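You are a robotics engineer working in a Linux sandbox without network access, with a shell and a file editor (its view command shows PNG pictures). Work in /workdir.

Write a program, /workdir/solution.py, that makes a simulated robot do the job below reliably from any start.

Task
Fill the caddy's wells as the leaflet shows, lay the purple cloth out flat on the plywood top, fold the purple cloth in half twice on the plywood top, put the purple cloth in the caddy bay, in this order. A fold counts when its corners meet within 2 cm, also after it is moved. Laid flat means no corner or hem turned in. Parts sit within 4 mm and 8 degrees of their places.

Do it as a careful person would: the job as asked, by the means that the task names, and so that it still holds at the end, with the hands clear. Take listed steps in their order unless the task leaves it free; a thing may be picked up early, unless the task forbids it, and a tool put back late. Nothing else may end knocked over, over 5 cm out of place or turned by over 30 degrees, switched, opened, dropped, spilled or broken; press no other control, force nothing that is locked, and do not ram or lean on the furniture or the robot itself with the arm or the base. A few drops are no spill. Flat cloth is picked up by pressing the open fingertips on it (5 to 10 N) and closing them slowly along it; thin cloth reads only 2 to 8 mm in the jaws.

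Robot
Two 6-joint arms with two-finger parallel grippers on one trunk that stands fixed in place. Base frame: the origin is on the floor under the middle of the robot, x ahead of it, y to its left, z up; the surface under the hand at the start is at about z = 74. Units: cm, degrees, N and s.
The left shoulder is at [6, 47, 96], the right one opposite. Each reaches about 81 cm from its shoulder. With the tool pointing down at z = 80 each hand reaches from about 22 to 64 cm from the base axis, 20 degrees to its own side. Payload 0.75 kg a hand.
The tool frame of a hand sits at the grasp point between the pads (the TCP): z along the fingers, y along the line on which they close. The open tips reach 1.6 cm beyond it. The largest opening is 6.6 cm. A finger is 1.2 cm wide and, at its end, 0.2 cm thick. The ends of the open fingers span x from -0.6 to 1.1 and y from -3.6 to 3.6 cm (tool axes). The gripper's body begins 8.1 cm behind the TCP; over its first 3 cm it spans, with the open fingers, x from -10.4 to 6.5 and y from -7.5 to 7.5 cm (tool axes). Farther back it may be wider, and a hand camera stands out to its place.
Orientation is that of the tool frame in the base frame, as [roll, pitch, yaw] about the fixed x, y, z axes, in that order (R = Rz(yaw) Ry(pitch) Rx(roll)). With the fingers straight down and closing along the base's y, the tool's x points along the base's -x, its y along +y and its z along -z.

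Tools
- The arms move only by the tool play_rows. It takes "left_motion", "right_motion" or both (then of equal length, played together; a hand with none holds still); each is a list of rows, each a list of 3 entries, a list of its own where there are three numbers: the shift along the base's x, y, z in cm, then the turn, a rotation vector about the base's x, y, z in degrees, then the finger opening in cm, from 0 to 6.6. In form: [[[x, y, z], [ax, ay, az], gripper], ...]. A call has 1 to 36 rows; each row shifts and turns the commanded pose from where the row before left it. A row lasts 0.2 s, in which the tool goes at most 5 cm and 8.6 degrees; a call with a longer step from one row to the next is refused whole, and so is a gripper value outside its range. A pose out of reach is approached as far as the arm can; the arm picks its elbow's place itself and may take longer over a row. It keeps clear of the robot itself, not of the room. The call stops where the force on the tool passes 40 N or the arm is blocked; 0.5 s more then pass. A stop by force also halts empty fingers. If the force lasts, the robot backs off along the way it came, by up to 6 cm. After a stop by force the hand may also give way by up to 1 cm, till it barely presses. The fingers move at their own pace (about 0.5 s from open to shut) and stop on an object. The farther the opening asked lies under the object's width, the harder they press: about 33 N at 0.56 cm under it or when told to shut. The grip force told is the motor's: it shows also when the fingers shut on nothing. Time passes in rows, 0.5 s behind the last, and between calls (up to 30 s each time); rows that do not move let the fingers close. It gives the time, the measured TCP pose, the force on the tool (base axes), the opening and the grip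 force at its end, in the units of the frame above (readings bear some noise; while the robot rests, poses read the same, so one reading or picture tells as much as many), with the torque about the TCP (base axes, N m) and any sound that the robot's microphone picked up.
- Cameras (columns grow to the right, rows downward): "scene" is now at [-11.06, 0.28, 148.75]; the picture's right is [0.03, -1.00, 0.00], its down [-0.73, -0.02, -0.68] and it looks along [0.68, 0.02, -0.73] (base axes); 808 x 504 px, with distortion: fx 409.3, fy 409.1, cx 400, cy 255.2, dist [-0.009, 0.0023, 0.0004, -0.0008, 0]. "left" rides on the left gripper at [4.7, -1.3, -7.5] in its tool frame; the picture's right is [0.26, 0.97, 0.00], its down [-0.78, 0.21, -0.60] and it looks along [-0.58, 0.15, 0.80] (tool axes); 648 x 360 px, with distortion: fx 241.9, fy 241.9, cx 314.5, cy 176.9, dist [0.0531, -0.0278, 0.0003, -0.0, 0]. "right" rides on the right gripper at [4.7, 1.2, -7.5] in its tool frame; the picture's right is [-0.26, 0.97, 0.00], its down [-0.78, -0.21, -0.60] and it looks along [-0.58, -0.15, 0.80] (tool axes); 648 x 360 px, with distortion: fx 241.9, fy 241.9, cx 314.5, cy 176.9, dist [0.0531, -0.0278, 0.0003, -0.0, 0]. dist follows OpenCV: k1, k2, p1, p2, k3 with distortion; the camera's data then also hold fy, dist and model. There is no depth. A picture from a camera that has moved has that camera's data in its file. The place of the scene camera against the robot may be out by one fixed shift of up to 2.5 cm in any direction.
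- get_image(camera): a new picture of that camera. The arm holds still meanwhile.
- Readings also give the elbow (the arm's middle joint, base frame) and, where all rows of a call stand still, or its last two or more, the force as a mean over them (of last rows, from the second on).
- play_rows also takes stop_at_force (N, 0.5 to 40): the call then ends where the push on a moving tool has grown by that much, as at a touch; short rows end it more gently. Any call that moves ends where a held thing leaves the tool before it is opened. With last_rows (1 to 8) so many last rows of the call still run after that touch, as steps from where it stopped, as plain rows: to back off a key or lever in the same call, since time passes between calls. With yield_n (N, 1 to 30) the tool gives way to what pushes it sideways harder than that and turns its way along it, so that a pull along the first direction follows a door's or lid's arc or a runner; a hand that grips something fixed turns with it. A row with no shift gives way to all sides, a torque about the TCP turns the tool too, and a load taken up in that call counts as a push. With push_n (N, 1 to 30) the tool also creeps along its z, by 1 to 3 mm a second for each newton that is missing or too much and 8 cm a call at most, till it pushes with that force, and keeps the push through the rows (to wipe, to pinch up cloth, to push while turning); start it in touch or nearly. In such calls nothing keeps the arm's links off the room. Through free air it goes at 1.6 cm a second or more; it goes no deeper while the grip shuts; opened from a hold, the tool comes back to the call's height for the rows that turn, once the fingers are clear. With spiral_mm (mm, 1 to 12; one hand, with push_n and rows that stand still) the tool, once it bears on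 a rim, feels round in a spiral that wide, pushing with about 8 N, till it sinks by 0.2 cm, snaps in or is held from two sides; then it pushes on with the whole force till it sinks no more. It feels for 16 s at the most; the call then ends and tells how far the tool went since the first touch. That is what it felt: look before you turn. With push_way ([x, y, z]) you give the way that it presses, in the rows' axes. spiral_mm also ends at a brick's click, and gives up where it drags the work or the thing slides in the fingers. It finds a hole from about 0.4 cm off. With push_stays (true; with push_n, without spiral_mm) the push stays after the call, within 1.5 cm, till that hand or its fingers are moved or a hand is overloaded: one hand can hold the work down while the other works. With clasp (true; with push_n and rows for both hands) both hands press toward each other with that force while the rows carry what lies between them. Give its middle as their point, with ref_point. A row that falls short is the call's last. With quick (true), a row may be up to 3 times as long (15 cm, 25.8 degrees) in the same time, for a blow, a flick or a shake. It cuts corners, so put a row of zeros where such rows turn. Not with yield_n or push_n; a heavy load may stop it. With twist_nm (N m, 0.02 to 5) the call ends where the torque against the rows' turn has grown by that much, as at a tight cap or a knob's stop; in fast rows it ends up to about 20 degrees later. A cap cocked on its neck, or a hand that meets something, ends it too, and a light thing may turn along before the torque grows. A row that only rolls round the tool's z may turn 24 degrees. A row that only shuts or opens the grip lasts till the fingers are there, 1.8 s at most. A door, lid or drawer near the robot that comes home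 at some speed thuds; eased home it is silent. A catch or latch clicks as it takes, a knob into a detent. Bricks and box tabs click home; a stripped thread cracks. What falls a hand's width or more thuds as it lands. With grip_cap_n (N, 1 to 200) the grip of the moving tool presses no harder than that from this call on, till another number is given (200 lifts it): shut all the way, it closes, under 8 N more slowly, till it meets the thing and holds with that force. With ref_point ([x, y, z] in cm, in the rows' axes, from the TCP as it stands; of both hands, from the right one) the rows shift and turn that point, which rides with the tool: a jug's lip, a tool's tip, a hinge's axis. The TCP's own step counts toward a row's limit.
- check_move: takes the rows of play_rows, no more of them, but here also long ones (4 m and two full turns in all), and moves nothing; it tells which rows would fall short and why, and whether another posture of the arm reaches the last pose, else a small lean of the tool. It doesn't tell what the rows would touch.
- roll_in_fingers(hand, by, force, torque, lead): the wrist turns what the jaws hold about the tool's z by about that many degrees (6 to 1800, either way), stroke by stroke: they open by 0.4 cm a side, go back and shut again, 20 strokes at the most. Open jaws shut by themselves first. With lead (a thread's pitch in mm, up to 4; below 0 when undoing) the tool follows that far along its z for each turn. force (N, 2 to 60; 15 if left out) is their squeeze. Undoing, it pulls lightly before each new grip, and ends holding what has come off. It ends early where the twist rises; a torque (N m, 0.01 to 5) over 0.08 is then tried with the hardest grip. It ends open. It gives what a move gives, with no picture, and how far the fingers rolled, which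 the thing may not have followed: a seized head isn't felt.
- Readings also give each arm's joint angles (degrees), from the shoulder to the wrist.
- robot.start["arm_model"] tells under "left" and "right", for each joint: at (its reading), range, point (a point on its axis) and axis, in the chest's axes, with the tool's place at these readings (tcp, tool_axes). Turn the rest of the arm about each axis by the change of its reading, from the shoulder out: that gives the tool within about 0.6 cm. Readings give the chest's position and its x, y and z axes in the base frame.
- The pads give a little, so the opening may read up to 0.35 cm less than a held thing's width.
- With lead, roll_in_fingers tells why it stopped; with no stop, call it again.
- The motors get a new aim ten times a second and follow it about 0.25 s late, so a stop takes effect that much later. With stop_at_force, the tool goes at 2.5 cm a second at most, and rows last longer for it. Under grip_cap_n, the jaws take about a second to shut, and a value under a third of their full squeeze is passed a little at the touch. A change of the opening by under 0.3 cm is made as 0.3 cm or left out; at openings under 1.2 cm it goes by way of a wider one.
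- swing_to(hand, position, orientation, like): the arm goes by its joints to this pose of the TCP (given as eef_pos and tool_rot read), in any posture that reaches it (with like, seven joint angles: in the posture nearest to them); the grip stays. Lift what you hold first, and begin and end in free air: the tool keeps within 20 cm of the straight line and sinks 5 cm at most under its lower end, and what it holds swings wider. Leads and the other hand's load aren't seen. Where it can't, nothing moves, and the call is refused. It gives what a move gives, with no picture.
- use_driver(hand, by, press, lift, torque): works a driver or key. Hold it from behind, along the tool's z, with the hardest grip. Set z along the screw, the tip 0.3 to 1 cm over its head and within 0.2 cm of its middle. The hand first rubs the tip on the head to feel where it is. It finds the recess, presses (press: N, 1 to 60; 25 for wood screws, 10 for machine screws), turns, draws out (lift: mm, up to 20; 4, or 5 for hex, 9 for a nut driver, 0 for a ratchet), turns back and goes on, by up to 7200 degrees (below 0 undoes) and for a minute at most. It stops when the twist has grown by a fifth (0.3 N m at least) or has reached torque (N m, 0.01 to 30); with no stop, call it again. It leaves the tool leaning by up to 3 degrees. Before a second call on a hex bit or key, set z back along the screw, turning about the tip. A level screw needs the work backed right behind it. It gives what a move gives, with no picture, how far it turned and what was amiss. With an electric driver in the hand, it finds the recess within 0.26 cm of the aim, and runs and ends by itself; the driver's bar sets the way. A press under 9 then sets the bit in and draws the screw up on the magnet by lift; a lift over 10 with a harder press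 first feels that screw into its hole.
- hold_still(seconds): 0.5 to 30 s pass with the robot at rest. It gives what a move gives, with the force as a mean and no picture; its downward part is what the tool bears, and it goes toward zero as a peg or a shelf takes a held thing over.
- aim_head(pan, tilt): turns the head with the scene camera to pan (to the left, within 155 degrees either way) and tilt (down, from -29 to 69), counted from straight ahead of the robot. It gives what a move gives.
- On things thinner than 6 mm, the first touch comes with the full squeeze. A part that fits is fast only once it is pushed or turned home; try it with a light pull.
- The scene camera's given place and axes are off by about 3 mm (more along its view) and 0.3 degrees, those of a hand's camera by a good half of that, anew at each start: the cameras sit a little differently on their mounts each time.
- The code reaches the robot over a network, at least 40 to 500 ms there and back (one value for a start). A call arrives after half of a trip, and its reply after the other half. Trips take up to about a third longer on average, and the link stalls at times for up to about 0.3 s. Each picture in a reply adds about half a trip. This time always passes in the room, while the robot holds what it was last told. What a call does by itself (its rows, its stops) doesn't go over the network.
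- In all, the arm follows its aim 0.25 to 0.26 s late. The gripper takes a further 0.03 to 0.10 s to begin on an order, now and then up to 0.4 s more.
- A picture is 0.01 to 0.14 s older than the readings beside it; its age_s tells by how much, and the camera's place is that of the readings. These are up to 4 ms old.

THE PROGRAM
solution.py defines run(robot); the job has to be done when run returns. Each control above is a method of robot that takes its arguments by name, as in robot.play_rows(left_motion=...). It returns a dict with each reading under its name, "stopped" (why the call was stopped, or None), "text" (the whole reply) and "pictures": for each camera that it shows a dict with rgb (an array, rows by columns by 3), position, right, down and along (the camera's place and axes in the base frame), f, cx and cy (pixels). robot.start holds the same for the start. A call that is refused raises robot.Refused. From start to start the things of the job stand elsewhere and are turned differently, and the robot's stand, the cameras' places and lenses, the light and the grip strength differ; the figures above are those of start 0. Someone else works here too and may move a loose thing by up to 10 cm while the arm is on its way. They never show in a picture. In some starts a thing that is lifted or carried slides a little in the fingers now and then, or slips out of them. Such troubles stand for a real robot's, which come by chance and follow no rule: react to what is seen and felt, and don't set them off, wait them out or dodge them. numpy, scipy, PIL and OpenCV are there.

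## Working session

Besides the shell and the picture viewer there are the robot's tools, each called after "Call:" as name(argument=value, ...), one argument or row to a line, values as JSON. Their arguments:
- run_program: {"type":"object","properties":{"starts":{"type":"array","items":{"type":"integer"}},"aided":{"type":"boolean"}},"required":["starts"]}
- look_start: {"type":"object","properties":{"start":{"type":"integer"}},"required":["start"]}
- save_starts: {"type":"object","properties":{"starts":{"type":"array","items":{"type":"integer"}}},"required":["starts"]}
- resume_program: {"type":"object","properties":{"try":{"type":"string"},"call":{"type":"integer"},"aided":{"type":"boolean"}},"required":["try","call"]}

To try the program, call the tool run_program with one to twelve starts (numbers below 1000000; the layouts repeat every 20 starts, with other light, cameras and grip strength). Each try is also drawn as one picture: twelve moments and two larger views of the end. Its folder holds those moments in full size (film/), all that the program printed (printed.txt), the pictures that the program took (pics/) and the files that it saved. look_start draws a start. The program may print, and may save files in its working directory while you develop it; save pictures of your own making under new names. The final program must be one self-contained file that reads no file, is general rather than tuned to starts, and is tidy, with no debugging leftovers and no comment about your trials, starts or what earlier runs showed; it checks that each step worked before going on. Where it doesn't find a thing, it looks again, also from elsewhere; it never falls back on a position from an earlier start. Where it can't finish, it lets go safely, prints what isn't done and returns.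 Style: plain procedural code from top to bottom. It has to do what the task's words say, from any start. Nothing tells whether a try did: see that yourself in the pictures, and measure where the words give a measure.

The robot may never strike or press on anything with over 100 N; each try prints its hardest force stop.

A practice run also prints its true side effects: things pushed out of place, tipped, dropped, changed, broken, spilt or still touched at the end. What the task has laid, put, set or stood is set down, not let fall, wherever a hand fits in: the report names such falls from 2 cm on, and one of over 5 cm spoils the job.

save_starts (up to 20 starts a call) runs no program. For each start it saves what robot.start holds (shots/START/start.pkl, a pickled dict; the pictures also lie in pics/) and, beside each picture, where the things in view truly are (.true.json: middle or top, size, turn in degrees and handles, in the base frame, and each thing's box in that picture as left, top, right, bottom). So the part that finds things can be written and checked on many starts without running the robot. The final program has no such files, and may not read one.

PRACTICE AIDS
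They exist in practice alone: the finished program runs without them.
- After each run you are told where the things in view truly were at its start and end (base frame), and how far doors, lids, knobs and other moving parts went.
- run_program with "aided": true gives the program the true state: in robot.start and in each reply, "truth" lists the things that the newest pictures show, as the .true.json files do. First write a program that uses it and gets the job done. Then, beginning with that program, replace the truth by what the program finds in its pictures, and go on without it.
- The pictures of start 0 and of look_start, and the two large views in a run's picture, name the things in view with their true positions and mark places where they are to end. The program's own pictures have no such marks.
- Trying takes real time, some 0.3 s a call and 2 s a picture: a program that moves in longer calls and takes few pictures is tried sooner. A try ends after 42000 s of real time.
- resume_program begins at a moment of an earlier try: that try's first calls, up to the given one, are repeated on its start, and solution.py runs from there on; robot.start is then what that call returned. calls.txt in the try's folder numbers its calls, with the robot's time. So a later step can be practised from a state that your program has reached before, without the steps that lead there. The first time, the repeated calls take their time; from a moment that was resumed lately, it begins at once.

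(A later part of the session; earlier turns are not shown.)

```bash
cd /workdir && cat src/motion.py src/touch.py
```

```text
# ------------------------------------------------------------------ moving

HANDS = ("left", "right")
PARK = {"left": np.array([28.0, 58.0, 106.0]), "right": np.array([28.0, -62.0, 106.0])}
FULL_OPEN, LONGEST_REACH = 6.6, 59.6
TIP = np.array([0.65, 0.0, 1.55])


def take_readings(job, reply):
    for hand in HANDS:
        pos, rot = reading(reply, hand)
        job[hand].update(read=(pos, rot), q=inverse(hand, pos, rot), opening=reply[hand + "_opening"],
                         force=np.array(reply[hand + "_contact_force"], float))
    job["time"] = reply["t"]


def new_job(robot):
    job = {"robot": robot, "table": 74.0, "light": {}, "loose": {}, "seated": set(), "leaflet": None}
    for hand in HANDS:
        pos, rot = reading(robot.start, hand)
        cam = camera_of(robot.start["pictures"][hand])
        job[hand] = {"grip": FULL_OPEN, "errors": np.zeros(len(ERROR_SPREAD)), "sightings": [],
                     "mount": (rot.T @ (cam["pos"] - pos), cam["axes"] @ rot)}
    take_readings(job, robot.start)
    for hand in HANDS:
        forget_command(job, hand)
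    return job


def tool_pose(job, hand):
    return true_pose(hand, job[hand]["errors"], job[hand]["q"])


def aimed_pose(job, hand):
    return true_pose(hand, job[hand]["errors"], inverse(hand, *job[hand]["aim"]))


def joints_at(job, hand, pos, rot):
    return joints_for(hand, job[hand]["errors"], np.asarray(pos, float), rot)


def joint_lead(q, slack):
    """How far beyond q the joints must be told to go, against their load and their friction; slack is the way each last turned."""
    dip, roll, bend = np.radians([q[1] + q[2] - 90, q[3], q[4]])
    on_elbow = 1.2 * np.cos(dip) + 0.23 * (np.cos(dip) * np.cos(bend) - np.sin(dip) * np.sin(bend) * np.cos(roll))
    on_shoulder = 0.68 * math.sin(math.radians(q[1] + ELBOW_OFFSET)) + on_elbow / 3
    return slack * [0.12, 0.12 + 0.72 * abs(on_shoulder), 0.32, 0.1, 0.15, 0.15] - [0, 1.3 * on_shoulder, 0.39 * on_elbow, 0, 0, 0]


def forget_command(job, hand):
    """Take the arm to be told to stay where it is, as it is after a stop."""
    arm, slack = job[hand], np.array([0.0, 1, 1, 0, 0, 0])
    arm.update(aim=arm["read"], slack=slack, lead=joint_lead(arm["q"], slack))


def led_rows(arm, hand, rows, moving):
    """The rows to send so that the arm follows the given ones, each with the arm's state after it.

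    A move gets one more row in front, which takes up the joints' friction."""
    aims = [arm["aim"]]
    for shift, turn, _ in rows:
        aims.append((aims[-1][0] + shift, rot_vec(turn) @ aims[-1][1]))
    joints = np.array([inverse(hand, *aim) for aim in aims])
    steps = [(k + 1, joints[k + 1] - joints[k], row[2]) for k, row in enumerate(rows)]
    slack, lead = arm["slack"], arm["lead"]
    command = forward(hand, joints[0] + lead)
    sent = []
    for k, turning, grip in [(0, *steps[0][1:])] * moving + steps:
        slack = np.clip(slack + turning / 0.05, -1, 1)
        lacking = (joint_lead(joints[k], slack) - lead) * moving
        for share in (1.0, 0.6, 0.3, 0.0):
            pos, rot = forward(hand, joints[k] + lead + share * lacking)
            shift, turn = pos - command[0], vec_rot(rot @ command[1].T)
            excess = max(np.linalg.norm(shift) / 4.97, np.linalg.norm(turn) / 8.55, 1.0)
            if excess == 1.0:
                break
        lead, command = lead + share * lacking, (pos, rot)
        sent.append(([(shift / excess).round(4).tolist(), (turn / excess).round(4).tolist(), float(grip)],
                     {"aim": aims[k], "slack": slack, "lead": lead, "grip": grip}))
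    return sent


def play_together(job, motions, **options):
    """Play rows on one or both hands and keep track of where they are aimed. Gives why it stopped early, or None."""
    moving = any(np.any(shift) or np.any(turn) for rows in motions.values() for shift, turn, _ in rows)
    sent = {hand: led_rows(job[hand], hand, rows, moving) for hand, rows in motions.items()}
    for first in range(0, len(next(iter(sent.values()))), 36):
        chunks = {hand: steps[first:first + 36] for hand, steps in sent.items()}
        reply = job["robot"].play_rows(**options, **{hand + "_motion": [row for row, _ in steps] for hand, steps in chunks.items()})
        take_readings(job, reply)
        job["text"] = reply["text"]  # DEV
        stopped = reply["stopped"] or ("out of reach" if "out of reach" in reply["text"] else None)
        for hand, steps in chunks.items():
            arm = job[hand]
            arm.update(steps[-1][1])
            if "push_n" in options:
                arm["aim"] = (at_height(arm["aim"][0], arm["read"][0][2]), arm["aim"][1])
            if stopped or np.linalg.norm(arm["aim"][0] - arm["read"][0]) > 6.0:
                if not stopped: note("ASTRAY", hand, arm["aim"][0], arm["read"][0])  # DEV
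                forget_command(job, hand)
        if stopped:
            note("STOPPED", list(motions), stopped[:90], [(tool_pose(job, h)[0].round(1), job[h]["force"]) for h in motions])
            return stopped
    return None


def play(job, hand, rows, **options):
    return play_together(job, {hand: rows}, **options)


def still_rows(grip, count):
    return [(np.zeros(3), np.zeros(3), grip)] * count


def leg_poses(hand, start_q, goal_q, count):
    """Poses along a straight line of the TCP, the tool turning as the joints would, kept within the arm's reach."""
    start, goal = forward(hand, start_q)[0], forward(hand, goal_q)[0]
    poses = []
    for share in np.arange(1, count + 1) / count:
        rot = forward(hand, start_q + (goal_q - start_q) * share)[1]
        pos = start + (goal - start) * share
        wrist = pos - rot[:, 2] * HAND_LENGTH - SHOULDER[hand]
        poses.append((pos - unit(wrist) * max(0.0, np.linalg.norm(wrist) - LONGEST_REACH), rot))
    return poses


def leg_rows(hand, aim, goal_q, count, grip):
    poses = [aim] + leg_poses(hand, inverse(hand, *aim), goal_q, count)
    return [(b[0] - a[0], vec_rot(b[1] @ a[1].T), grip) for a, b in zip(poses, poses[1:])], poses[-1]


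def move_together(job, paths, grips=None, step=4.0, turn=7.5, rest=0, **options):
    """Take one or both tools through lists of true poses, leg by leg, with at most step cm and turn degrees a row."""
    grips = {hand: job[hand]["grip"] for hand in paths} | (grips or {})
    aims = {hand: job[hand]["aim"] for hand in paths}
    motions = {hand: [] for hand in paths}
    for goals in zip(*paths.values()):
        joints = {hand: joints_at(job, hand, *goal) for hand, goal in zip(paths, goals)}
        count = 1
        while True:
            legs = {hand: leg_rows(hand, aims[hand], joints[hand], count, grips[hand]) for hand in paths}
            excess = max(max(np.linalg.norm(shift) / step, np.linalg.norm(swing) / turn)
                         for rows, _ in legs.values() for shift, swing, _ in rows)
            if excess <= 1.0 or count > 200:
                break
            count = max(count + 1, int(count * excess))
        for hand, (rows, aim) in legs.items():
            motions[hand] += rows
            aims[hand] = aim
    return play_together(job, {hand: rows + still_rows(grips[hand], rest) for hand, rows in motions.items()}, **options)


def move(job, hand, poses, grip=None, **options):
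    return move_together(job, {hand: poses}, None if grip is None else {hand: grip}, **options)


def set_grip(job, hand, grip, rows=2, **options):
    return play(job, hand, still_rows(grip, rows), **options)


def resync(job, hands, gain=1.0):
    """Count further moves from where the resting hands have got to, which takes out their lag."""
    for hand in hands:
        (pos, rot), (read_pos, read_rot) = job[hand]["aim"], job[hand]["read"]
        job[hand]["aim"] = (pos + gain * (read_pos - pos), rot_vec(gain * vec_rot(read_rot @ rot.T)) @ rot)


def arrive(job, poses, tolerance, tries=3, **options):
    """Bring the hands to these poses, correcting until they are within tolerance of them in the level."""
    for _ in range(tries):
        stopped = move_together(job, {hand: [pose] for hand, pose in poses.items()}, rest=2, **options)
        miss = max(np.linalg.norm((tool_pose(job, hand)[0] - pose[0])[:2]) for hand, pose in poses.items())
        note("arrive", [(tool_pose(job, hand)[0] - pose[0]).round(2).tolist() for hand, pose in poses.items()])
        resync(job, poses, 0.8)
        if miss < tolerance or stopped:
            break
    return miss


def raised(pose, height):
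    return pose[0] + height * UP, pose[1]


def backed(pose, distance):
    return pose[0] - distance * pose[1][:, 2], pose[1]


def run_up(job, hand, pose, onward):
    """A pose short of this one, from which every joint arrives turning the way that it will go on."""
    q = joints_at(job, hand, *pose)
    way = joints_at(job, hand, *onward) - q
    return true_pose(hand, job[hand]["errors"], q - np.where(way > -0.05, 1, -1) * np.maximum(np.abs(way), 0.4))


def withdraw(job, hand, poses, step=2.5):
    """Take the hand out into free air, and make sure that it has got there."""
    move(job, hand, poses, step=step, rest=2)
    short = np.linalg.norm(aimed_pose(job, hand)[0] - tool_pose(job, hand)[0])
    note("withdrawn", tool_pose(job, hand)[0] - aimed_pose(job, hand)[0])
    resync(job, [hand])
    if short > 0.6:
        move(job, hand, poses[-1:], rest=1)


def joint_path(job, hand, start, goal):
    """Poses from start to goal along which every joint turns evenly."""
    first, last = joints_at(job, hand, *start), joints_at(job, hand, *goal)
    probes = [forward(hand, first + (last - first) * share) for share in np.linspace(0, 1, 9)]
    count = max(max(np.linalg.norm(b[0] - a[0]) / 4.2, np.linalg.norm(vec_rot(b[1] @ a[1].T)) / 7.6)
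                for a, b in zip(probes, probes[1:])) * 8
    shares = np.linspace(0, 1, int(count) + 2)[1:]
    return [true_pose(hand, job[hand]["errors"], first + (last - first) * share) for share in shares]


def path_clearance(job, poses, points, without=None):
    placed = np.array([pos + points @ rot.T for pos, rot in poses])
    return np.minimum(clearance(job, placed, without), ground_clearance(job, placed)).min(1)


def path_margin(job, poses, points, without):
    """By how much a path keeps its distance from things: 2 cm, or less near its ends if they lie nearer."""
    poses = poses[:1] + [pose for a, b in zip(poses, poses[1:]) for pose in (((a[0] + b[0]) / 2, a[1]), b)]
    room = path_clearance(job, poses, points, without)
    places = np.array([pos for pos, _ in poses])
    wanted = [room[end] + 0.15 * np.linalg.norm(places - places[end], axis=1) for end in (0, -1)]
    return np.min(room + 0.15 - np.minimum(np.minimum(*wanted), 2.0))


def cross_to(job, hand, goal, grip=None, load=None, rest=0):
    """Take the hand to goal through free air, round or over what is in the way; load is a held part and its pose."""
    points = hand_points(job[hand]["opening"] if load else FULL_OPEN)
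    if load:
        points = np.vstack([points] + [load[1] + piece_corners(piece) @ load[2].T for piece in PARTS[load[0]]])
    start = aimed_pose(job, hand)
    halfway = true_pose(hand, job[hand]["errors"], (joints_at(job, hand, *start) + joints_at(job, hand, *goal)) / 2)
    best = (-np.inf,)
    for back, up, ends in ((0, 0, 0), (0, 2, 0), (0, 3, 2), (5, 3, 0), (4, 8, 4), (10, 4, 0), (10, 10, 7), (16, 8, 3)):
        middle = (np.maximum(halfway[0] + [-back, 0, up], [24, -np.inf, 0]), halfway[1])
        stops = [start] + [raised(start, ends)] * (ends > 0) + [middle] * (up > 0) + [raised(goal, ends)] * (ends > 0) + [goal]
        poses = [pose for a, b in zip(stops, stops[1:]) for pose in joint_path(job, hand, a, b)]
        margin = path_margin(job, [start] + poses, points, load and load[0]) - 0.01 * (back + up + ends)
        best = max(best, (margin, poses), key=lambda choice: choice[0])
        if margin > -0.05:
            break
    if up: note("cross", hand, back, up, best[0])  # DEV
    return move(job, hand, best[1], grip, step=4.8, turn=8.3, rest=rest)


def park(job, hand):
    pose = aimed_pose(job, hand)
    if pose[0][2] < job["table"] + 12:
        move(job, hand, [backed(pose, 3), raised(backed(pose, 6), job["table"] + 8 - pose[0][2])])
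    cross_to(job, hand, (PARK[hand], tool_rot(0)))


def hand_look(job, hand):
    """A new picture from the hand's camera, placed by what is known of the arm's errors."""
    arm = job[hand]
    cam = camera_of(job["robot"].get_image(camera=hand)["pictures"][hand])
    rot = cam["axes"].T @ arm["mount"][1]
    pos = cam["pos"] - rot @ arm["mount"][0]
    arm.update(read=(pos, rot), q=inverse(hand, pos, rot))
    cam.update(hidden=finger_mask(cam, pos, rot, arm["opening"]), q=arm["q"], hand=hand, light=job["light"].get(hand))
    return placed_camera(job, cam)


def placed_camera(job, cam):
    arm = job[cam["hand"]]
    pos, axes = true_camera(cam["hand"], arm["errors"], cam["q"], arm["mount"])
    return dict(cam, pos=pos, axes=axes)


def scene_look(job):
    cam = camera_of(job["robot"].get_image(camera="scene")["pictures"]["scene"])
    return dict(moved(cam, job["scene_error"]), light=job["light"].get("scene"))


def viewing_pose(job, hand, target, distance, rot):
    """The tool pose at which the hand's camera sees target clear of the fingers."""
    eye = job[hand]["mount"][0]
    return np.asarray(target, float) - rot @ (unit([-0.3, -0.08 * eye[1], 0.95]) * distance + eye), rot


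# ------------------------------------------------------ touching the cloth

THINNEST_HOLD, FELT_HEIGHT, NEAREST_X, SHOVE_OPENING = 0.08, 0.3, 27.0, 4.0
DOWNWARD = [0, 0, -1]


def fingertips(job, hand):
    pos, rot = tool_pose(job, hand)
    return pos + rot @ TIP


def holds_cloth(job, hands):
    return all(job[hand]["opening"] > THINNEST_HOLD for hand in hands)


def tip_pose(job, xy, height, rot):
    """The pose with the fingertips' lower edge at this height over the top."""
    return at_height(xy, job["table"] + height + 0.5 * abs(rot[2, 0])) - rot @ TIP, rot


def reaching_pose(job, hand, xy, height, rot):
    """The same, with the tool leaning to or from the shoulder as far as the arm's reach demands."""
    axis = np.cross(at_height(unit(xy - SHOULDER[hand][:2]), 0), UP)
    best = (-np.inf,)
    for lean in sorted(range(-30, 88, 3), key=abs):
        pose = tip_pose(job, xy, height, rot_vec(axis * lean) @ rot)
        best = max(best, (joint_margin(joints_at(job, hand, *pose)), pose), key=lambda choice: choice[0])
        if best[0] > 1:
            break
    return best[1]


def awkwardness(job, hand, pose, opening):
    """Grows as a pose on the top gets near the joints' bounds, or the hand near anything but the cloth."""
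    q = joints_at(job, hand, *pose)
    if joint_margin(q) < -2:
        return 200 - joint_margin(q)
    points = pose[0] + hand_points(opening) @ pose[1].T
    body = points[-len(BODY_POINTS):]
    room = min(clearance(job, points).min(), caddy_distance(job, points).min(),
               np.maximum(body[:, 2] - job["table"], -inside_top(job, body)).min() - 1)
    return (0.03 * abs(q[5]) + 15 * max(0, 0.5 - joint_margin(q)) + 60 * max(0, 0.8 - room)
            + 4 * max(0, PLATFORM[1][0] - points[:, 0].min()))


def pinch_rot(job, hand, xy, azimuth, swings=(0,)):
    """The cost and the orientation of the best pinch at xy; it raises a ridge along azimuth, or one of the swings from it."""
    best = (np.inf,)
    for cost, swing, tilt in sorted((0.6 * abs(wrap(swing, 180)) + 0.5 * abs(tilt), swing, tilt)
                                    for swing in swings for tilt in range(-32, 41, 4)):
        if cost < best[0]:
            rot = tool_rot(azimuth + swing, tilt)
            best = min(best, (cost + awkwardness(job, hand, tip_pose(job, xy, 0, rot), FULL_OPEN), rot), key=lambda choice: choice[0])
    return best


def touch_down(job, poses, opening, tolerance):
    """Lower the open fingertips to just over these poses, again and again until they are true along their line of closing."""
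    move_together(job, {hand: [raised(backed(pose, 2), 3)] for hand, pose in poses.items()}, dict.fromkeys(poses, opening), rest=1)
    aims = dict(poses)
    for _ in range(4):
        move_together(job, {hand: [raised(pose, 2), raised(pose, 0.6)] for hand, pose in aims.items()}, step=1.5, rest=2)
        misses = {hand: tool_pose(job, hand)[0] - pose[0] for hand, pose in poses.items()}
        note("touch", [miss.round(2).tolist() for miss in misses.values()])
        if all(abs(misses[hand] @ pose[1][:, 1]) < tolerance and np.linalg.norm(misses[hand][:2]) < 4 * tolerance for hand, pose in poses.items()):
            break
        aims = {hand: (pos - 0.8 * misses[hand] * [1, 1, 0], rot) for hand, (pos, rot) in aims.items()}


def stroke(job, drifts, force, goal):
    """Press the fingertips on the cloth and open or close them slowly along it, while each hand goes on by its drift.

    Gives why it stopped early, or None."""
    opening = job[next(iter(drifts))]["grip"]
    grips = np.linspace(opening, goal, 2 + int(abs(opening - goal)))[1:]
    motions = {hand: still_rows(opening, 1 + force // 2) + [(np.array(drift) / len(grips), np.zeros(3), grip) for grip in grips]
               + still_rows(goal, 1) for hand, drift in drifts.items()}
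    return play_together(job, motions, push_n=force, push_way=DOWNWARD, grip_cap_n=200)


def lift_off(job, poses):
    """A press leaves the hands told to be deeper than they are: raise them to these poses till that has run out."""
    for _ in range(4):
        move_together(job, {hand: [pose] for hand, pose in poses.items()}, step=2.5, rest=2)
        low = max(pose[0][2] - tool_pose(job, hand)[0][2] for hand, pose in poses.items())
        note("lifted", [(tool_pose(job, hand)[0] - pose[0]).round(1).tolist() for hand, pose in poses.items()])
        resync(job, poses)
        if low < 0.7:
            break


def gather(job, drifts, force):
    """Pinch up the cloth between the open fingertips. Gives whether they hold it."""
    if stroke(job, drifts, force, 0.0):
        play_together(job, dict.fromkeys(drifts, still_rows(0, 2)))
    note("gathered", [(fingertips(job, h).round(2).tolist(), job[h]["opening"], job[h]["force"].tolist()) for h in drifts])
    return holds_cloth(job, drifts)


def carry(job, paths, **options):
    """Move hands that hold the cloth, going on where only a part of it has slid out. Gives whether they still hold it."""
    for _ in range(4):
        if not move_together(job, paths, **options) or not holds_cloth(job, paths):
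            break
        hand = next(iter(paths))
        places = np.array([pos for pos, _ in paths[hand]])
        far = np.linalg.norm(places - tool_pose(job, hand)[0], axis=1)
        near = int(np.argmin(far))
        passed = near + 1 < len(far) and far[near + 1] < np.linalg.norm(places[near + 1] - places[near])
        paths = {hand: path[near + passed:] for hand, path in paths.items()}
    note("carried", [(fingertips(job, h).round(1).tolist(), job[h]["opening"]) for h in paths])
    return holds_cloth(job, paths)


def let_go(job, hands, way, opening):
    """Open the fingers a little and draw them off the cloth, upward and along way."""
    play_together(job, {hand: still_rows(opening, 2) for hand in hands})
    poses = {hand: aimed_pose(job, hand) for hand in hands}
    paths = {hand: [reaching_pose(job, hand, (pos + rot @ TIP)[:2] + way * far, (pos + rot @ TIP)[2] - job["table"] + high, rot)
                    for far, high in ((0.5, 2.2), (1.5, 5), (1.5, 10))] for hand, (pos, rot) in poses.items()}
    if move_together(job, paths, step=2.5):
        move_together(job, {hand: path[-1:] for hand, path in paths.items()}, step=2.5)


def feel_top(job):
    """The left hand presses on the cloth: correct by that what is known of its height."""
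    height = fingertips(job, "left")[2] - 0.5 * abs(tool_pose(job, "left")[1][2, 0]) - job["table"]
    job["left"]["errors"][8] -= 0.7 * np.clip(height - FELT_HEIGHT, -0.5, 0.5)
    note("felt", height)


def slide(job, start, end, hand="left", height=0.1):
    """Press a hand's shut fingers on the cloth at start, where it is this high, and draw it along to end."""
    places = np.linspace(start, end, 4)
    paths = [[reaching_pose(job, hand, xy, height, tool_rot(azimuth)) for xy in places] for azimuth in range(-120, 121, 30)]
    path = min(paths, key=lambda poses: sum(awkwardness(job, hand, pose, 0) for pose in poses))
    cross_to(job, hand, reaching_pose(job, hand, start, height + 7, path[0][1]), 0)
    move(job, hand, [raised(path[0], 3), raised(path[0], 0.8), path[0]], step=2.5)
    if not move(job, hand, [path[0]] * 2 + path, step=2.8, rest=1, push_n=6, push_way=DOWNWARD) and hand == "left":
        feel_top(job)
    note("slid", fingertips(job, hand) - at_height(end, job["table"]))
    pos, rot = aimed_pose(job, hand)
    move(job, hand, [reaching_pose(job, hand, (pos + rot @ TIP)[:2], height + higher, rot) for higher in (3, 9)])


def shove(job, start, yaw, swing, end, back=0.0):
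    """Press the left hand's open fingertips on the cloth at start, turn it by swing and push it to end, and then back by so much."""
    azimuths = [yaw + 90 + flip + np.linspace(0, swing, 2 + int(abs(swing) / 40)) for flip in (0, -180)]
    paths = [[tip_pose(job, start, 0.3, tool_rot(azimuth)) for azimuth in turn] + [tip_pose(job, end, 0.3, tool_rot(turn[-1]))]
             for turn in azimuths]
    path = min(paths, key=lambda poses: sum(awkwardness(job, "left", pose, SHOVE_OPENING) for pose in poses))
    pressing = {"step": 2.2, "turn": 8.3, "rest": 2, "push_n": 12, "push_way": DOWNWARD}
    cross_to(job, "left", raised(path[0], 6), SHOVE_OPENING)
    move(job, "left", [raised(path[0], 3), raised(path[0], 0.8), path[0]], step=2.5, rest=1)
    goal = fingertips(job, "left")[:2] + end - start
    if not move(job, "left", [path[0]] * 3 + path, **pressing):
        feel_top(job)
    short = at_height(goal - fingertips(job, "left")[:2], 0)
    if abs(short[1]) > 0.2:
        pos, rot = aimed_pose(job, "left")
        move(job, "left", [(pos + short, rot)], **pressing)
    note("shoved", short, goal - fingertips(job, "left")[:2], vec_rot(tool_pose(job, "left")[1] @ path[-1][1].T))
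    if back:
        _flaps(job, "over", ["left"], 0, True)  # DEV
        pos, rot = aimed_pose(job, "left")
        move(job, "left", [(pos - [0, back, 0], rot)], **pressing)
    pose = aimed_pose(job, "left")
    move(job, "left", [raised(pose, 3), raised(pose, 9)], rest=2)
    resync(job, ["left"])
```

```bash
cd /workdir && cat src/flatten.py
```

```text
# ------------------------------------------------- laying the cloth out flat

# Drawn along the top, the cloth rolls off the flaps that lie under its trailing side by this share of the way.
UNROLLING = 0.38
HOLD_INSET, ROOM_SIZE = 2.5, (100, 130)
ROOM_CORNER = np.array([0.0, -30.0])
CORNER_REACH, CURL_OPENING, FARTHEST_PUSH, RIPPLED_HEM = 20.9, 3.0, 61.5, 28.85
# How far a good corner's tip may fall short of where its hems meet, before and after it has been arched.
BLUNTEST = (0.75, 1.35)
ARCH_INSET, ARCH_WIDE, ARCH_NARROW = 0.8, 6.0, 1.2


def as_complex(points):
    return np.asarray(points, float) @ [1, 1j]


def room_maps(job, keep_in_view=True):
    """Over a grid of the top: by how much each place is out of bounds for the cloth, and for the fingers that draw it."""
    points = lattice(range(ROOM_SIZE[0]), range(ROOM_SIZE[1]), [0]) + at_height(ROOM_CORNER, job["table"])
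    hidden = 0 if keep_in_view else job["top"][:, 0].min() + 2.5 - near_edge(job)
    edge, leaflet = inside_top(job, points + [hidden, 0, 0]), leaflet_distance(job, points)
    caddy = caddy_local(job, points)[:, 1] - CADDY_HALF[1]
    reach = np.linalg.norm((points - SHOULDER["left"])[:, :2], axis=1)
    parts = box_distance(caddy_local(job, points)[:, :2], (BAY_END, -CADDY_HALF[1]), CADDY_HALF)
    for_cloth = np.max([0.5 - edge, 1.5 - caddy, 2.5 - leaflet], 0)
    for_fingers = np.max([4.5 - edge, 4 - caddy, 7 - parts, 7 - leaflet, reach - 65, 25 - reach, NEAREST_X - points[:, 0]], 0)
    return [np.maximum(excess, 0).reshape(ROOM_SIZE) for excess in (for_cloth, for_fingers)]


def excess_at(room, places):
    x, y = places.real - ROOM_CORNER[0] + 0.5, places.imag - ROOM_CORNER[1] + 0.5
    return room[np.clip(x.astype(int), 0, ROOM_SIZE[0] - 1), np.clip(y.astype(int), 0, ROOM_SIZE[1] - 1)]


def holds_on(outline):
    """Places near the cloth's rim for a finger, and for every fifth degree sixteen of them that would push little cloth ahead."""
    places = outline - HOLD_INSET * normals_of(outline, 8)
    places = np.vstack([places[::3]] + [tip["xy"] + direction(tip["inward"]) * HOLD_INSET / math.sin(math.radians(max(tip["angle"], 50) / 2))
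                                        for tip in tips_of(outline) for _ in range(3)])
    places = places[depths_in(outline, places) > HOLD_INSET - 0.5]
    ways = np.array([direction(way) for way in range(0, 360, 5)])
    ahead = depths_in(outline[::4], (places[:, None] + 7.5 * ways).reshape(-1, 2)).reshape(-1, len(ways))
    pushed = ndimage.maximum_filter1d(ahead, 17, mode="wrap")
    table = []
    for way, excess in zip(ways, pushed.T):
        fit = np.flatnonzero(excess <= max(0, excess.min()))
        fit = fit[np.argsort(places[fit] @ turned(way, 90))]
        table.append(fit[np.linspace(0, len(fit) - 1, 16).round().astype(int)])
    return places, np.array(table)


def forget_corners(job):
    """The cloth's corners are counted anticlockwise from the one that points to job["facing"]; nothing is known of them yet."""
    job.update(facing=0.0, passed=np.zeros(4, bool), arched=np.zeros(4, bool))


def cloth_model(job, outline, was_flat, within=1.2):
    """The cloth as the planner sees it: rim points with their normals and what they lack, and holds, all from its middle.

    The robot's platform hides the near strip of the top; a cloth that was flat is taken to be so there."""
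    seen = (outline[:, 0] > PLATFORM[1][0] + 6) | (inside_top(job, outline) > 1.2)
    squares = squares_for(outline, seen)
    job["facing"] += wrap(squares[0][1] + 45 - job["facing"], 90)
    lacks = np.array([ndimage.uniform_filter1d(lacks_of(outline, *square), 3, mode="wrap") for square in squares])
    lack = np.where(lacks.max(0) > np.where(seen, within, 12 if was_flat else 2), lacks.max(0), 0)
    if not lack.any():
        corners = box_corners(*squares[0], (CLOTH_SIDE, CLOTH_SIDE))
        outline = np.linspace(corners, np.roll(corners, -1, 0), 120, endpoint=False, axis=1).reshape(-1, 2)
        lack, lacks = np.zeros(len(outline)), np.zeros((1, len(outline)))
    middle = middle_of(outline)
    rank = 10 * lack + np.linalg.norm(outline - middle, axis=1)
    picks = [group[np.argmax(rank[group])] for group in np.array_split(np.arange(len(outline)), 30)]
    places, table = holds_on(outline)
    rim, normal, holds = as_complex(outline[picks] - middle), as_complex(normals_of(outline)[picks]), as_complex(places - middle)
    under = (rim - holds[:, None]) / normal
    over_flap = np.abs(under - np.clip(under.real, 0, lacks[0, picks])) < 1.8
    pinned = (over_flap & (lacks[0, picks] > 2)) @ ((normal[:, None] / normal).real > 0.7)
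    return {"middle": as_complex(middle), "square": squares[0], "lacks": lack, "rim": rim, "normal": normal, "lack": lack[picks],
            "holds": holds, "table": table, "beside": np.argmin(np.abs(under), 1), "unrolling": UNROLLING * np.where(pinned, 0.3, 1),
            "spread": 11.5 * (area_of(outline) / CLOTH_SIDE ** 2) ** 0.25}


def tried_slides(cloth, rooms, goal, period, plans):
    """The cost of each plan of three slides (heading against the cloth, choice of hold, length), and each slide's ends and spin."""
    count = len(plans)
    middle, spin = np.full(count, cloth["middle"]), np.ones(count, complex)
    opened, cost, ends = np.zeros((count, len(cloth["rim"]))), np.zeros(count), []
    wanted = np.where(cloth["lack"] > 0, 1.2 * cloth["lack"] + 1.2, 0)
    for weight, (way, choice, length) in zip((1, 1, 2), plans.transpose(1, 2, 0)):
        index = cloth["table"][np.round(way / 5).astype(int) % 72, np.clip(choice * 16, 0, 15).astype(int)]
        length = np.where(length > 2, length, 0)
        rim = cloth["rim"] + cloth["normal"] * np.minimum(opened, cloth["lack"])
        hold = cloth["holds"][index] + (rim - cloth["rim"])[np.arange(count), cloth["beside"][index]]
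        pull, start = spin * np.exp(1j * np.radians(way)), middle + spin * hold
        off, first, travel = np.angle(spin * hold / pull), spin, 0
        for share in (1 / 3, 2 / 3, 1):
            before, facing = middle[:, None] + spin[:, None] * rim, spin[:, None] * cloth["normal"]
            swung = 2 * np.arctan(np.tan(off / 2) * np.exp(-share * length * np.abs(hold) / (np.abs(hold) ** 2 + cloth["spread"] ** 2)))
            finger, spin = start + pull * length * share, first * np.exp(1j * (swung - off))
            middle = finger - spin * hold
            after = middle[:, None] + spin[:, None] * rim
            travel = travel - ((after - before) * facing.conj()).real
            outside = excess_at(rooms[0], after).max(1)
            cost += 0.15 * outside + 0.15 * outside ** 2 + 10 * (length > 0) * excess_at(rooms[1], finger)
        opened += cloth["unrolling"][index] * np.maximum(travel - 3, 0)
        left = np.sqrt(np.maximum(wanted - opened, 0)).sum(1)
        astray = (np.abs(middle + spin * (as_complex(cloth["square"][0]) - cloth["middle"]) - as_complex(goal[0]))
                  + 0.3 * np.abs(wrap(cloth["square"][1] + np.degrees(np.angle(spin)) - goal[1], period)))
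        stretched = np.maximum(np.abs(finger - as_complex(SHOULDER["left"][:2])) - FARTHEST_PUSH, 0)
        cost += (length > 0) * (0.5 + 0.02 * length + 10 * excess_at(rooms[1], start) + 10 * stretched)
        cost += weight * (left + 0.02 * astray) if wanted.any() else astray * (0.1 if weight == 1 else 1.0)
        ends.append(np.c_[start, finger, spin])
    return cost + 1000 * (plans[:, 0, 2] <= 2), ends


def slide_toward(job, cloth, goal, period=90):
    """Make the first slide of the best plan, which is bred from random ones. Gives how far it should have turned the cloth."""
    rooms, chance = room_maps(job, cloth["lacks"].any()), np.random.default_rng(int(10 * job["time"]))
    plans = chance.random((15000, 3, 3)) * [360, 1, 40] - [0, 0, 4]
    plans[::2, 2, 2] = plans[::4, 1, 2] = 0
    for width in (1.0, 1.0, 0.7, 0.7, 0.5, 0.3, 0.2, 0.1):
        parents = plans[np.argsort(tried_slides(cloth, rooms, goal, period, plans)[0])[:int(30 + 400 * width)]]
        plans = parents[chance.integers(len(parents), size=5000)]
        plans += chance.normal(size=plans.shape) * [20, 0.25, 5] * width * (chance.random((5000, 3, 1)) < 0.7)
        fresh = chance.random((5000, 3)) < 0.15 * width
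        plans[fresh] = chance.random((fresh.sum(), 3)) * [360, 1, 40] - [0, 0, 4]
        plans = np.vstack([parents, plans])
    cost, ends = tried_slides(cloth, rooms, goal, period, plans)
    job["plan"] = [e[np.argmin(cost)] for e in ends]  # DEV
    note("plan", cost.min(), [e.round(0).tolist() for e in job["plan"]])
    start, end, spin = ends[0][np.argmin(cost)]
    slide(job, np.array([start.real, start.imag]), np.array([end.real, end.imag]))
    job["facing"] += np.angle(spin, deg=True)
    return np.angle(spin, deg=True)


def closer_tip(job, tip):
    """The tip of the cloth as the left hand's camera sees it; None if there is none near its place."""
    rot = pinch_rot(job, "left", tip["xy"], tip["inward"], range(0, 360, 30))[1]
    outline, seen, _ = close_outline(job, "left", tip["xy"], 21, rot)
    tips = [(np.linalg.norm(near["xy"] - tip["xy"]) + abs(wrap(near["inward"] - tip["inward"])) / 20 + near["angle"] / 50, near)
            for near in (tips_of(outline, 3, 150) if seen.any() else []) if seen[near["index"]]]
    cost, near = min(tips, key=lambda choice: choice[0], default=(np.inf, None))
    note("closer", cost, near and near["xy"] - tip["xy"])
    return near if cost < 12 else None


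def pinch_tip(job, tip):
    """Pinch the cloth just inside a tip, wider and farther in each time. Gives the hand's orientation if it holds, else None."""
    inward = direction(tip["inward"])
    cost, rot = pinch_rot(job, "left", tip["xy"] + 3 * inward, tip["inward"], range(0, 360, 15))
    for opening in (4.6, 5.6, FULL_OPEN) if cost < 90 else ():
        pose = tip_pose(job, tip["xy"] + inward * (opening / 2 + 0.6), 0, rot)
        move(job, "left", [raised(pose, 4), raised(pose, 1), raised(pose, 0.2)], opening, step=3)
        if gather(job, {"left": np.zeros(3)}, 6):
            return rot
        move(job, "left", [raised(pose, 3)])
    move(job, "left", [raised(aimed_pose(job, "left"), 6)], FULL_OPEN)
    return None


def hang_and_lay(job, tip):
    """Lift the cloth by a tip till it hangs free, and draw it out on the top with its flaps underneath. Gives where the tip was left."""
    tip = closer_tip(job, tip)
    rot = None if tip is None else pinch_tip(job, tip)
    if rot is None:
        return None
    azimuth = wrap(180 + heading(-rot[:, 0]) - tip["inward"])
    way = direction(0 if abs(azimuth) <= 90 else 180)
    laying = tool_rot(wrap(azimuth, 180))
    middle = np.array([np.clip(job["top"][:, 0].min() + 24, 47, 53), job["top"][:, 1].max() - 15])
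    path = [reaching_pose(job, "left", fingertips(job, "left")[:2], 16, rot)]
    path += [reaching_pose(job, "left", middle + way * far, height, laying) for far, height in ((-23.5, 39), (-4.5, 21), (14.5, 3), (17.5, 1))]
    note("lay", way, middle, [round(joint_margin(joints_at(job, "left", *p))) for p in path])
    held = carry(job, {"left": path}, step=4.2)
    let_go(job, ["left"], way, 3.5)
    return middle + 17.5 * way if held else None


def best_tip(job, outline, last, aside):
    """The tip to lift the cloth by: sharp, within reach, and far from where it was last held or else from its middle.

    With aside, it is the one farthest from the cloth's longest chord instead."""
    anchor = middle_of(outline) - 3 if last is None else last
    room, tips = room_maps(job)[1], tips_of(outline, bluntest=175)
    first = outline[np.argmax(np.linalg.norm(outline - middle_of(outline), axis=1))]
    across = turned(unit(outline[np.argmax(np.linalg.norm(outline - first, axis=1))] - first), 90)
    return max(tips, key=lambda tip: (2 * abs((tip["xy"] - first) @ across) if aside else np.linalg.norm(tip["xy"] - anchor))
               - tip["angle"] / 20 - 3 * excess_at(room, as_complex([tip["xy"] + 3 * direction(tip["inward"])]))[0])


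def tuck_of(outline, cloth, aim):
    """Of the stretches of the rim that are turned in, the one that faces most nearly toward aim: its heading, middle and width."""
    normals, ways, lacks = as_complex(normals_of(outline)), np.arange(0, 360, 3), cloth["lacks"]
    shares = np.exp(-(wrap(np.angle(normals, deg=True) - ways[:, None]) / 15) ** 2) * lacks ** 2
    weights = shares.sum(1)
    peaks = np.flatnonzero((weights == ndimage.maximum_filter1d(weights, 15, mode="wrap")) & (weights > 0.4 * weights.max()))
    share = shares[peaks[np.argmin(np.abs(wrap(ways[peaks] - aim)))]]
    facing, middle = np.angle(share @ normals, deg=True), middle_of(outline)
    far = np.average(outline - middle, 0, share) @ direction(facing)
    return facing, middle + far * direction(facing), lacks[share > 0.2 * share.max()].max()


def corner_of(_, cloth, aim):
    """Of the corners of the cloth's square, the one that points most nearly toward aim: its heading, place and no width."""
    middle, yaw = cloth["square"]
    facing = aim + wrap(yaw + 45 - aim, 90)
    return facing, middle + CORNER_REACH * direction(facing), 0.0


def bring_round(job, outline, part_of, aim, goal, facing):
    """Slide the cloth till the part of its rim that now faces toward aim lies near the goal with that facing.

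    Gives that part's heading, place and width, and the outline; or None."""
    for _ in range(10):
        cloth = cloth_model(job, outline, False, 0.8)
        if part_of is tuck_of and not cloth["lack"].any():
            break
        aim, place, width = part_of(outline, cloth, aim)
        note("tuck", aim, place, width, "goal", goal)
        if abs(wrap(aim - facing)) < 22 and np.linalg.norm(place - goal) < 6.5:
            return aim, place, width, outline
        aim += slide_toward(job, dict(cloth, lack=0 * cloth["lack"], square=(place, aim)), (goal, facing), 360)
        outline = look_at_cloth(job)
        if outline is None:
            break
        _see(job, area_of(outline) / 900, 0, -1)  # DEV
    return None


def bring_to_edge(job, outline, part_of, aim):
    x = max(near_edge(job) + 23, 45)
    return bring_round(job, outline, part_of, aim, np.array([x, left_edge(job, x) - 5]), 90)


def open_over_edge(job, outline, aim):
    """Push a tucked stretch of the rim over the top's left edge, let it drop open there, and draw the cloth back.

    A wide flap is left alone, for its weight would pull the cloth off the top."""
    brought = bring_to_edge(job, outline, tuck_of, aim)
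    if brought is not None and brought[2] < 9.5 and area_of(brought[3]) > 0.8 * CLOTH_SIDE ** 2:
        aim, place, width, outline = brought
        start = place - direction(aim) * (np.clip(width, 2, 7) + 6.1)
        end = np.array([place[0], left_edge(job, place[0]) - 2.3])
        shove(job, start, aim - 90, wrap(90 - aim), end, np.clip(width - 1, 4, 6))
        job["facing"] += 90 - aim
        opposite = end - [0, np.max((start - outline) @ direction(aim)) - 4]
        slide(job, opposite, opposite - [0, 20])


def corner_view(job, corner, azimuths):
    """The handiest pose from which the left hand's camera sees a corner aslant, looking along one of these azimuths; or None."""
    views = []
    for azimuth in azimuths:
        for distance, tilt in ((23, 22), (29, 22), (35, 22), (29, 32)):
            pose = viewing_pose(job, "left", at_height(corner, job["table"]), distance, tool_rot(azimuth, tilt))
            q = joints_at(job, "left", *pose)
            if joint_margin(q) > 2 and q[2] < 143 and clearance(job, pose[0] + hand_points(FULL_OPEN) @ pose[1].T).min() > 2.5:
                views.append((distance + 0.3 * tilt + 0.05 * np.abs(q - job["left"]["q"]).max(), pose))
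    return min(views, key=lambda view: view[0], default=(0, None))[1]


def meeting_of_hems(points, corner, inward):
    """Where the two hems meet, of which these points show the straight parts, and the direction into the cloth there; or None."""
    for width in (2.5, 0.8):
        starts, ways = [], []
        for along in (inward - 45, inward + 45):
            local = turned(points - corner, -along)
            local = local[(np.abs(local[:, 1]) < width) & (local[:, 0] > 4.3) & (local[:, 0] < 13)]
            if len(local) < 10:
                return None
            middle = local.mean(0)
            slope = (local[:, 0] - middle[0]) @ local[:, 1] / (np.sum((local[:, 0] - middle[0]) ** 2) + 10)
            starts.append(corner + turned(middle, along))
            ways.append(turned(unit([1, slope]), along))
        corner = starts[0] + ways[0] * np.linalg.solve(np.c_[ways[0], -ways[1]], starts[1] - starts[0])[0]
        inward = heading(ways[0] + ways[1])
    return corner, inward


def look_at_corner(job, corner, inward, turns):
    """Look at a corner, turned by one of these angles from its inward direction.

    Gives where its hems meet, the direction inward, how far the tip falls short of there, and the picture; or None."""
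    pose = corner_view(job, corner + 2 * direction(inward), inward + np.array(turns))
    if pose is None:
        return None
    cross_to(job, "left", pose, FULL_OPEN, rest=2)
    resync(job, ["left"])
    outline, seen, cam = outline_in_hand(job, "left")
    met = meeting_of_hems(outline[seen], corner, inward)
    if met is None:
        return None
    gaps = np.linalg.norm(outline - met[0], axis=1)
    note("corner", met[0], met[1], "short", gaps.min(), "view", wrap(heading(-pose[1][:, 0]) - inward), seen[np.argmin(gaps)]); _corner_truth(job, met[0])
    return (*met, gaps.min(), cam) if seen[np.argmin(gaps)] else None


def arch_pose(job, corner, inward):
    """The pose with one open fingertip on a corner's tip and the other on its diagonal; None where the hand or the cloth lacks room."""
    centre, beyond = corner + direction(inward) * (ARCH_INSET + ARCH_WIDE / 2), at_height(corner - 2.5 * direction(inward), job["table"])
    cost, rot = pinch_rot(job, "left", centre, inward + 90, (0, -8, 8, 180, 172, 188))
    room = min(beyond[0] - max(NEAREST_X, near_edge(job)), inside_top(job, beyond), caddy_distance(job, beyond), leaflet_distance(job, beyond) - 2)
    note("arch cost", cost, room)
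    return tip_pose(job, centre, 0, rot) if cost < 30 and room > 0 else None


def arch_corner(job, pose, inward):
    """A tip that curls under would hook in when it lands in a fold. Push it inward till the cloth arches up, and draw it out again.

    The hand drifts so that the inner finger never pushes a ripple into the cloth."""
    way = at_height(direction(inward), 0) * (ARCH_WIDE - ARCH_NARROW) / 2
    cross_to(job, "left", raised(pose, 6), ARCH_WIDE)
    touch_down(job, {"left": pose}, ARCH_WIDE, 0.12)
    stroke(job, {"left": 0.6 * way}, 8, ARCH_NARROW)
    _flaps(job, "arched", ["left"], inward)  # DEV
    stroke(job, {"left": -1.6 * way}, 8, ARCH_WIDE)
    lift_off(job, {"left": (pose[0] - way + 3 * UP, pose[1])})
    move(job, "left", [raised(aimed_pose(job, "left"), 5)])


def tend_corner(job, outline, middle, dressings):
    """Look at the corners from outside or from the side, where a raised tip falls short like one that is turned in.

    The first that needs it is dressed or arched. Gives which of the two was done, or None."""
    facings = job["facing"] + 90 * np.arange(4)
    for index in np.argsort(np.abs(wrap(facings - 90))):
        corner, inward = middle + CORNER_REACH * direction(facings[index]), facings[index] + 180
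        to_arch = not job["arched"][index] and arch_pose(job, corner, inward) is not None
        if to_arch or (not job["passed"][index] and min(corner[0] - near_edge(job), inside_top(job, corner)) > -2):
            sight = look_at_corner(job, corner, inward, range(-90, 91, 15)) or look_at_corner(job, corner, inward, range(105, 256, 15))
            note("FAULT", index, sight and sight[2], job["passed"] * 1, job["arched"] * 1); _numbered(job)
            if sight and dressings < 6 and sight[2] > BLUNTEST[int(job["arched"][index])] + 0.1 * dressings:
                dress_corner(job, outline, index, 2 if dressings else 1)
                return "dressed"
            job["passed"][index] = bool(sight)
            pose = sight and to_arch and arch_pose(job, *sight[:2])
            if pose:
                arch_corner(job, pose, sight[1])
                job["arched"][index] = True
                return "arched"
    return None


def curl_down(job, x, edge, strokes):
    """Draw the corner that hangs over the top's edge back with one fingertip, while the other bends it down along the top's side."""
    rot = rot_x(-18) @ tool_rot(0)
    poses = [(np.array([x, edge + out, job["table"] + high]) - rot @ (TIP + [0, CURL_OPENING / 2, 0]), rot)
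             for out, high in ((-2.5, 6), (-2, 1), (1, 0.3), (1, -0.7))]
    cross_to(job, "left", poses[0], CURL_OPENING, rest=2)
    resync(job, ["left"])
    move(job, "left", poses[1:2], step=2)
    for _ in range(strokes):
        set_grip(job, "left", CURL_OPENING)
        arrive(job, {"left": poses[2]}, 0.25, 2, step=1)
        move(job, "left", poses[3:], step=0.5)
        stroke(job, {"left": [0, -1.0, 0]}, 6, CURL_OPENING)
        _curling(job, edge)  # DEV
        stroke(job, {"left": rot[:, 1] * (CURL_OPENING - FULL_OPEN) / 2 - [0, 0.7, 0]}, 6, FULL_OPEN)
        _curling(job, edge)  # DEV
        pose = aimed_pose(job, "left")
        move(job, "left", [(pose[0] + [0, 1, 2], rot), (pose[0] + [0, 2.5, 3], rot)], rest=2)
        resync(job, ["left"])
    move(job, "left", [raised(aimed_pose(job, "left"), 5)])


def dress_corner(job, outline, index, strokes):
    """Open out a corner by bending it down at the top's left edge."""
    brought = bring_to_edge(job, outline, corner_of, job["facing"] + 90 * index)
    sight = brought and look_at_corner(job, brought[1], brought[0] + 180, (180, 165, 195))
    if sight:
        corner, inward, _, cam = sight
        edge = edge_in_hand(job, cam, corner[0], 3)
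        shove(job, corner + 9.3 * direction(inward), wrap(inward + 90), wrap(-90 - inward), np.array([corner[0], edge - 2.3]), 2.3)
        curl_down(job, corner[0], edge, strokes)
        job["facing"] = 90.0 - 90 * index
        job["passed"][index] = job["arched"][index] = False
        outline = look_at_cloth(job)
    if sight and outline is not None:
        opposite = outline[np.argmin(outline[:, 1])]
        start = opposite + 4 * unit(middle_of(outline) - opposite)
        slide(job, start, start - [0, 12])


def only_corners_lack(outline, cloth):
    corners = box_corners(*cloth["square"], (CLOTH_SIDE, CLOTH_SIDE))
    lacking = outline[cloth["lacks"] > 0] if cloth["lacks"].any() else corners
    return cloth["lacks"].max() < 3.5 and np.linalg.norm(lacking[:, None] - corners, axis=2).min(1).max() < 8


def rippled_hem(job, middle, yaw):
    """Whether the left or the right hem is seen to be shorter than it would be if it lay smooth."""
    lengths = []
    for side in (1, -1):
        outline, seen, _ = close_outline(job, "left", middle + direction(yaw + 90) * side * 14.5, 28, tool_rot(yaw + 90 * side))
        points = turned(outline[seen] - middle, -yaw)
        lengths += [np.ptp([edge_along(points, 0, end * (HALF - 0.3), side * 12, 16) for end in (-1, 1)])]
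    note("SURVEY", np.array(lengths)); _gaps(job, "survey")
    return np.nan_to_num(lengths, nan=CLOTH_SIDE).min() < RIPPLED_HEM


def working_place(job):
    """The middle and yaw at which the left hand reaches all four corners of the flat cloth."""
    return np.array([max(47, near_edge(job) + 19.5), left_edge(job, 47) - 22]), 0.0


def lay_flat(job, goal):
    """Open the cloth out and bring it to where it can be folded. Gives its middle and yaw there, or None."""
    least, idle, lays, last, lack, cures, dressings, leeway, tours, smoothings = np.inf, 0, 0, None, np.inf, 0, 0, 9, 0, 0
    forget_corners(job)
    for _ in range(80):
        if job["time"] > DEV_LIMIT: return None  # DEV
        outline = look_at_cloth(job)
        if outline is None:
            return None
        share = area_of(outline) / CLOTH_SIDE ** 2
        span = 2 * cv2.minEnclosingCircle(outline.astype(np.float32))[1]
        _see(job, share, span, idle)  # DEV
        stuck = idle >= (2 if share < 0.55 else 3 if share < 0.76 else 7)
        if stuck or share < 0.28 or (0 <= lays < 3 and share < 0.55 and span < 37):
            last = hang_and_lay(job, best_tip(job, outline, last, stuck and share < 0.6))
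            least, idle, lays, lack, cures, tours = np.inf, 0, max(lays, 0) + 1, np.inf, 0, 0
            forget_corners(job)
            continue
        cloth = cloth_model(job, outline, lack == 0, 1.6 if lack == 0 else min(1.1 + 0.12 * cures, 1.35))
        if lack == 0 and cloth["lack"].any():
            job["passed"][:] = False
        if only_corners_lack(outline, cloth):
            tended = tend_corner(job, outline, cloth["square"][0], dressings)
            if tended == "dressed":
                least, idle, lack, dressings = np.inf, 0, np.inf, dressings + 1
            if tended:
                continue
            if job["passed"].all():
                cloth = cloth_model(job, outline, True, 1.8)
        lack, (middle, yaw) = np.sqrt(cloth["lack"]).sum(), cloth["square"]
        note("lack", lack, cloth["lack"].max(), cloth["square"], job["passed"] * 1, job["arched"] * 1)
        to_arch = tours < 4 and not job["arched"].all()
        if lack == 0 and to_arch:
            tours += 1
        elif lack == 0 and place_cost(job, middle, yaw) > goal[2] + leeway:
            note("place", middle - goal[0], yaw, place_cost(job, middle, yaw), goal[2], leeway)
            leeway = min(leeway + 2, 25)
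        elif lack == 0:
            if smoothings == 2 or not rippled_hem(job, middle, yaw):
                return middle, yaw
            slide(job, middle + direction(yaw) * (HALF - HOLD_INSET), middle + direction(yaw) * (HALF + 2))
            smoothings += 1
            continue
        idle = 0 if lack < (0.88 if share > 0.6 else 0.94) * least or lack == 0 else idle + 1
        least, lays, last = min(least, lack), -1, None
        if idle >= (1 if cures else 2) and share > 0.76 and cloth["lack"].max() < (10.5 if share > 0.82 else 6.5):
            open_over_edge(job, outline, -90 if cures else 90)
            cures += 1
        else:
            slide_toward(job, cloth, working_place(job) if to_arch else goal)
        job["passed"] &= lack == 0
    return None
```

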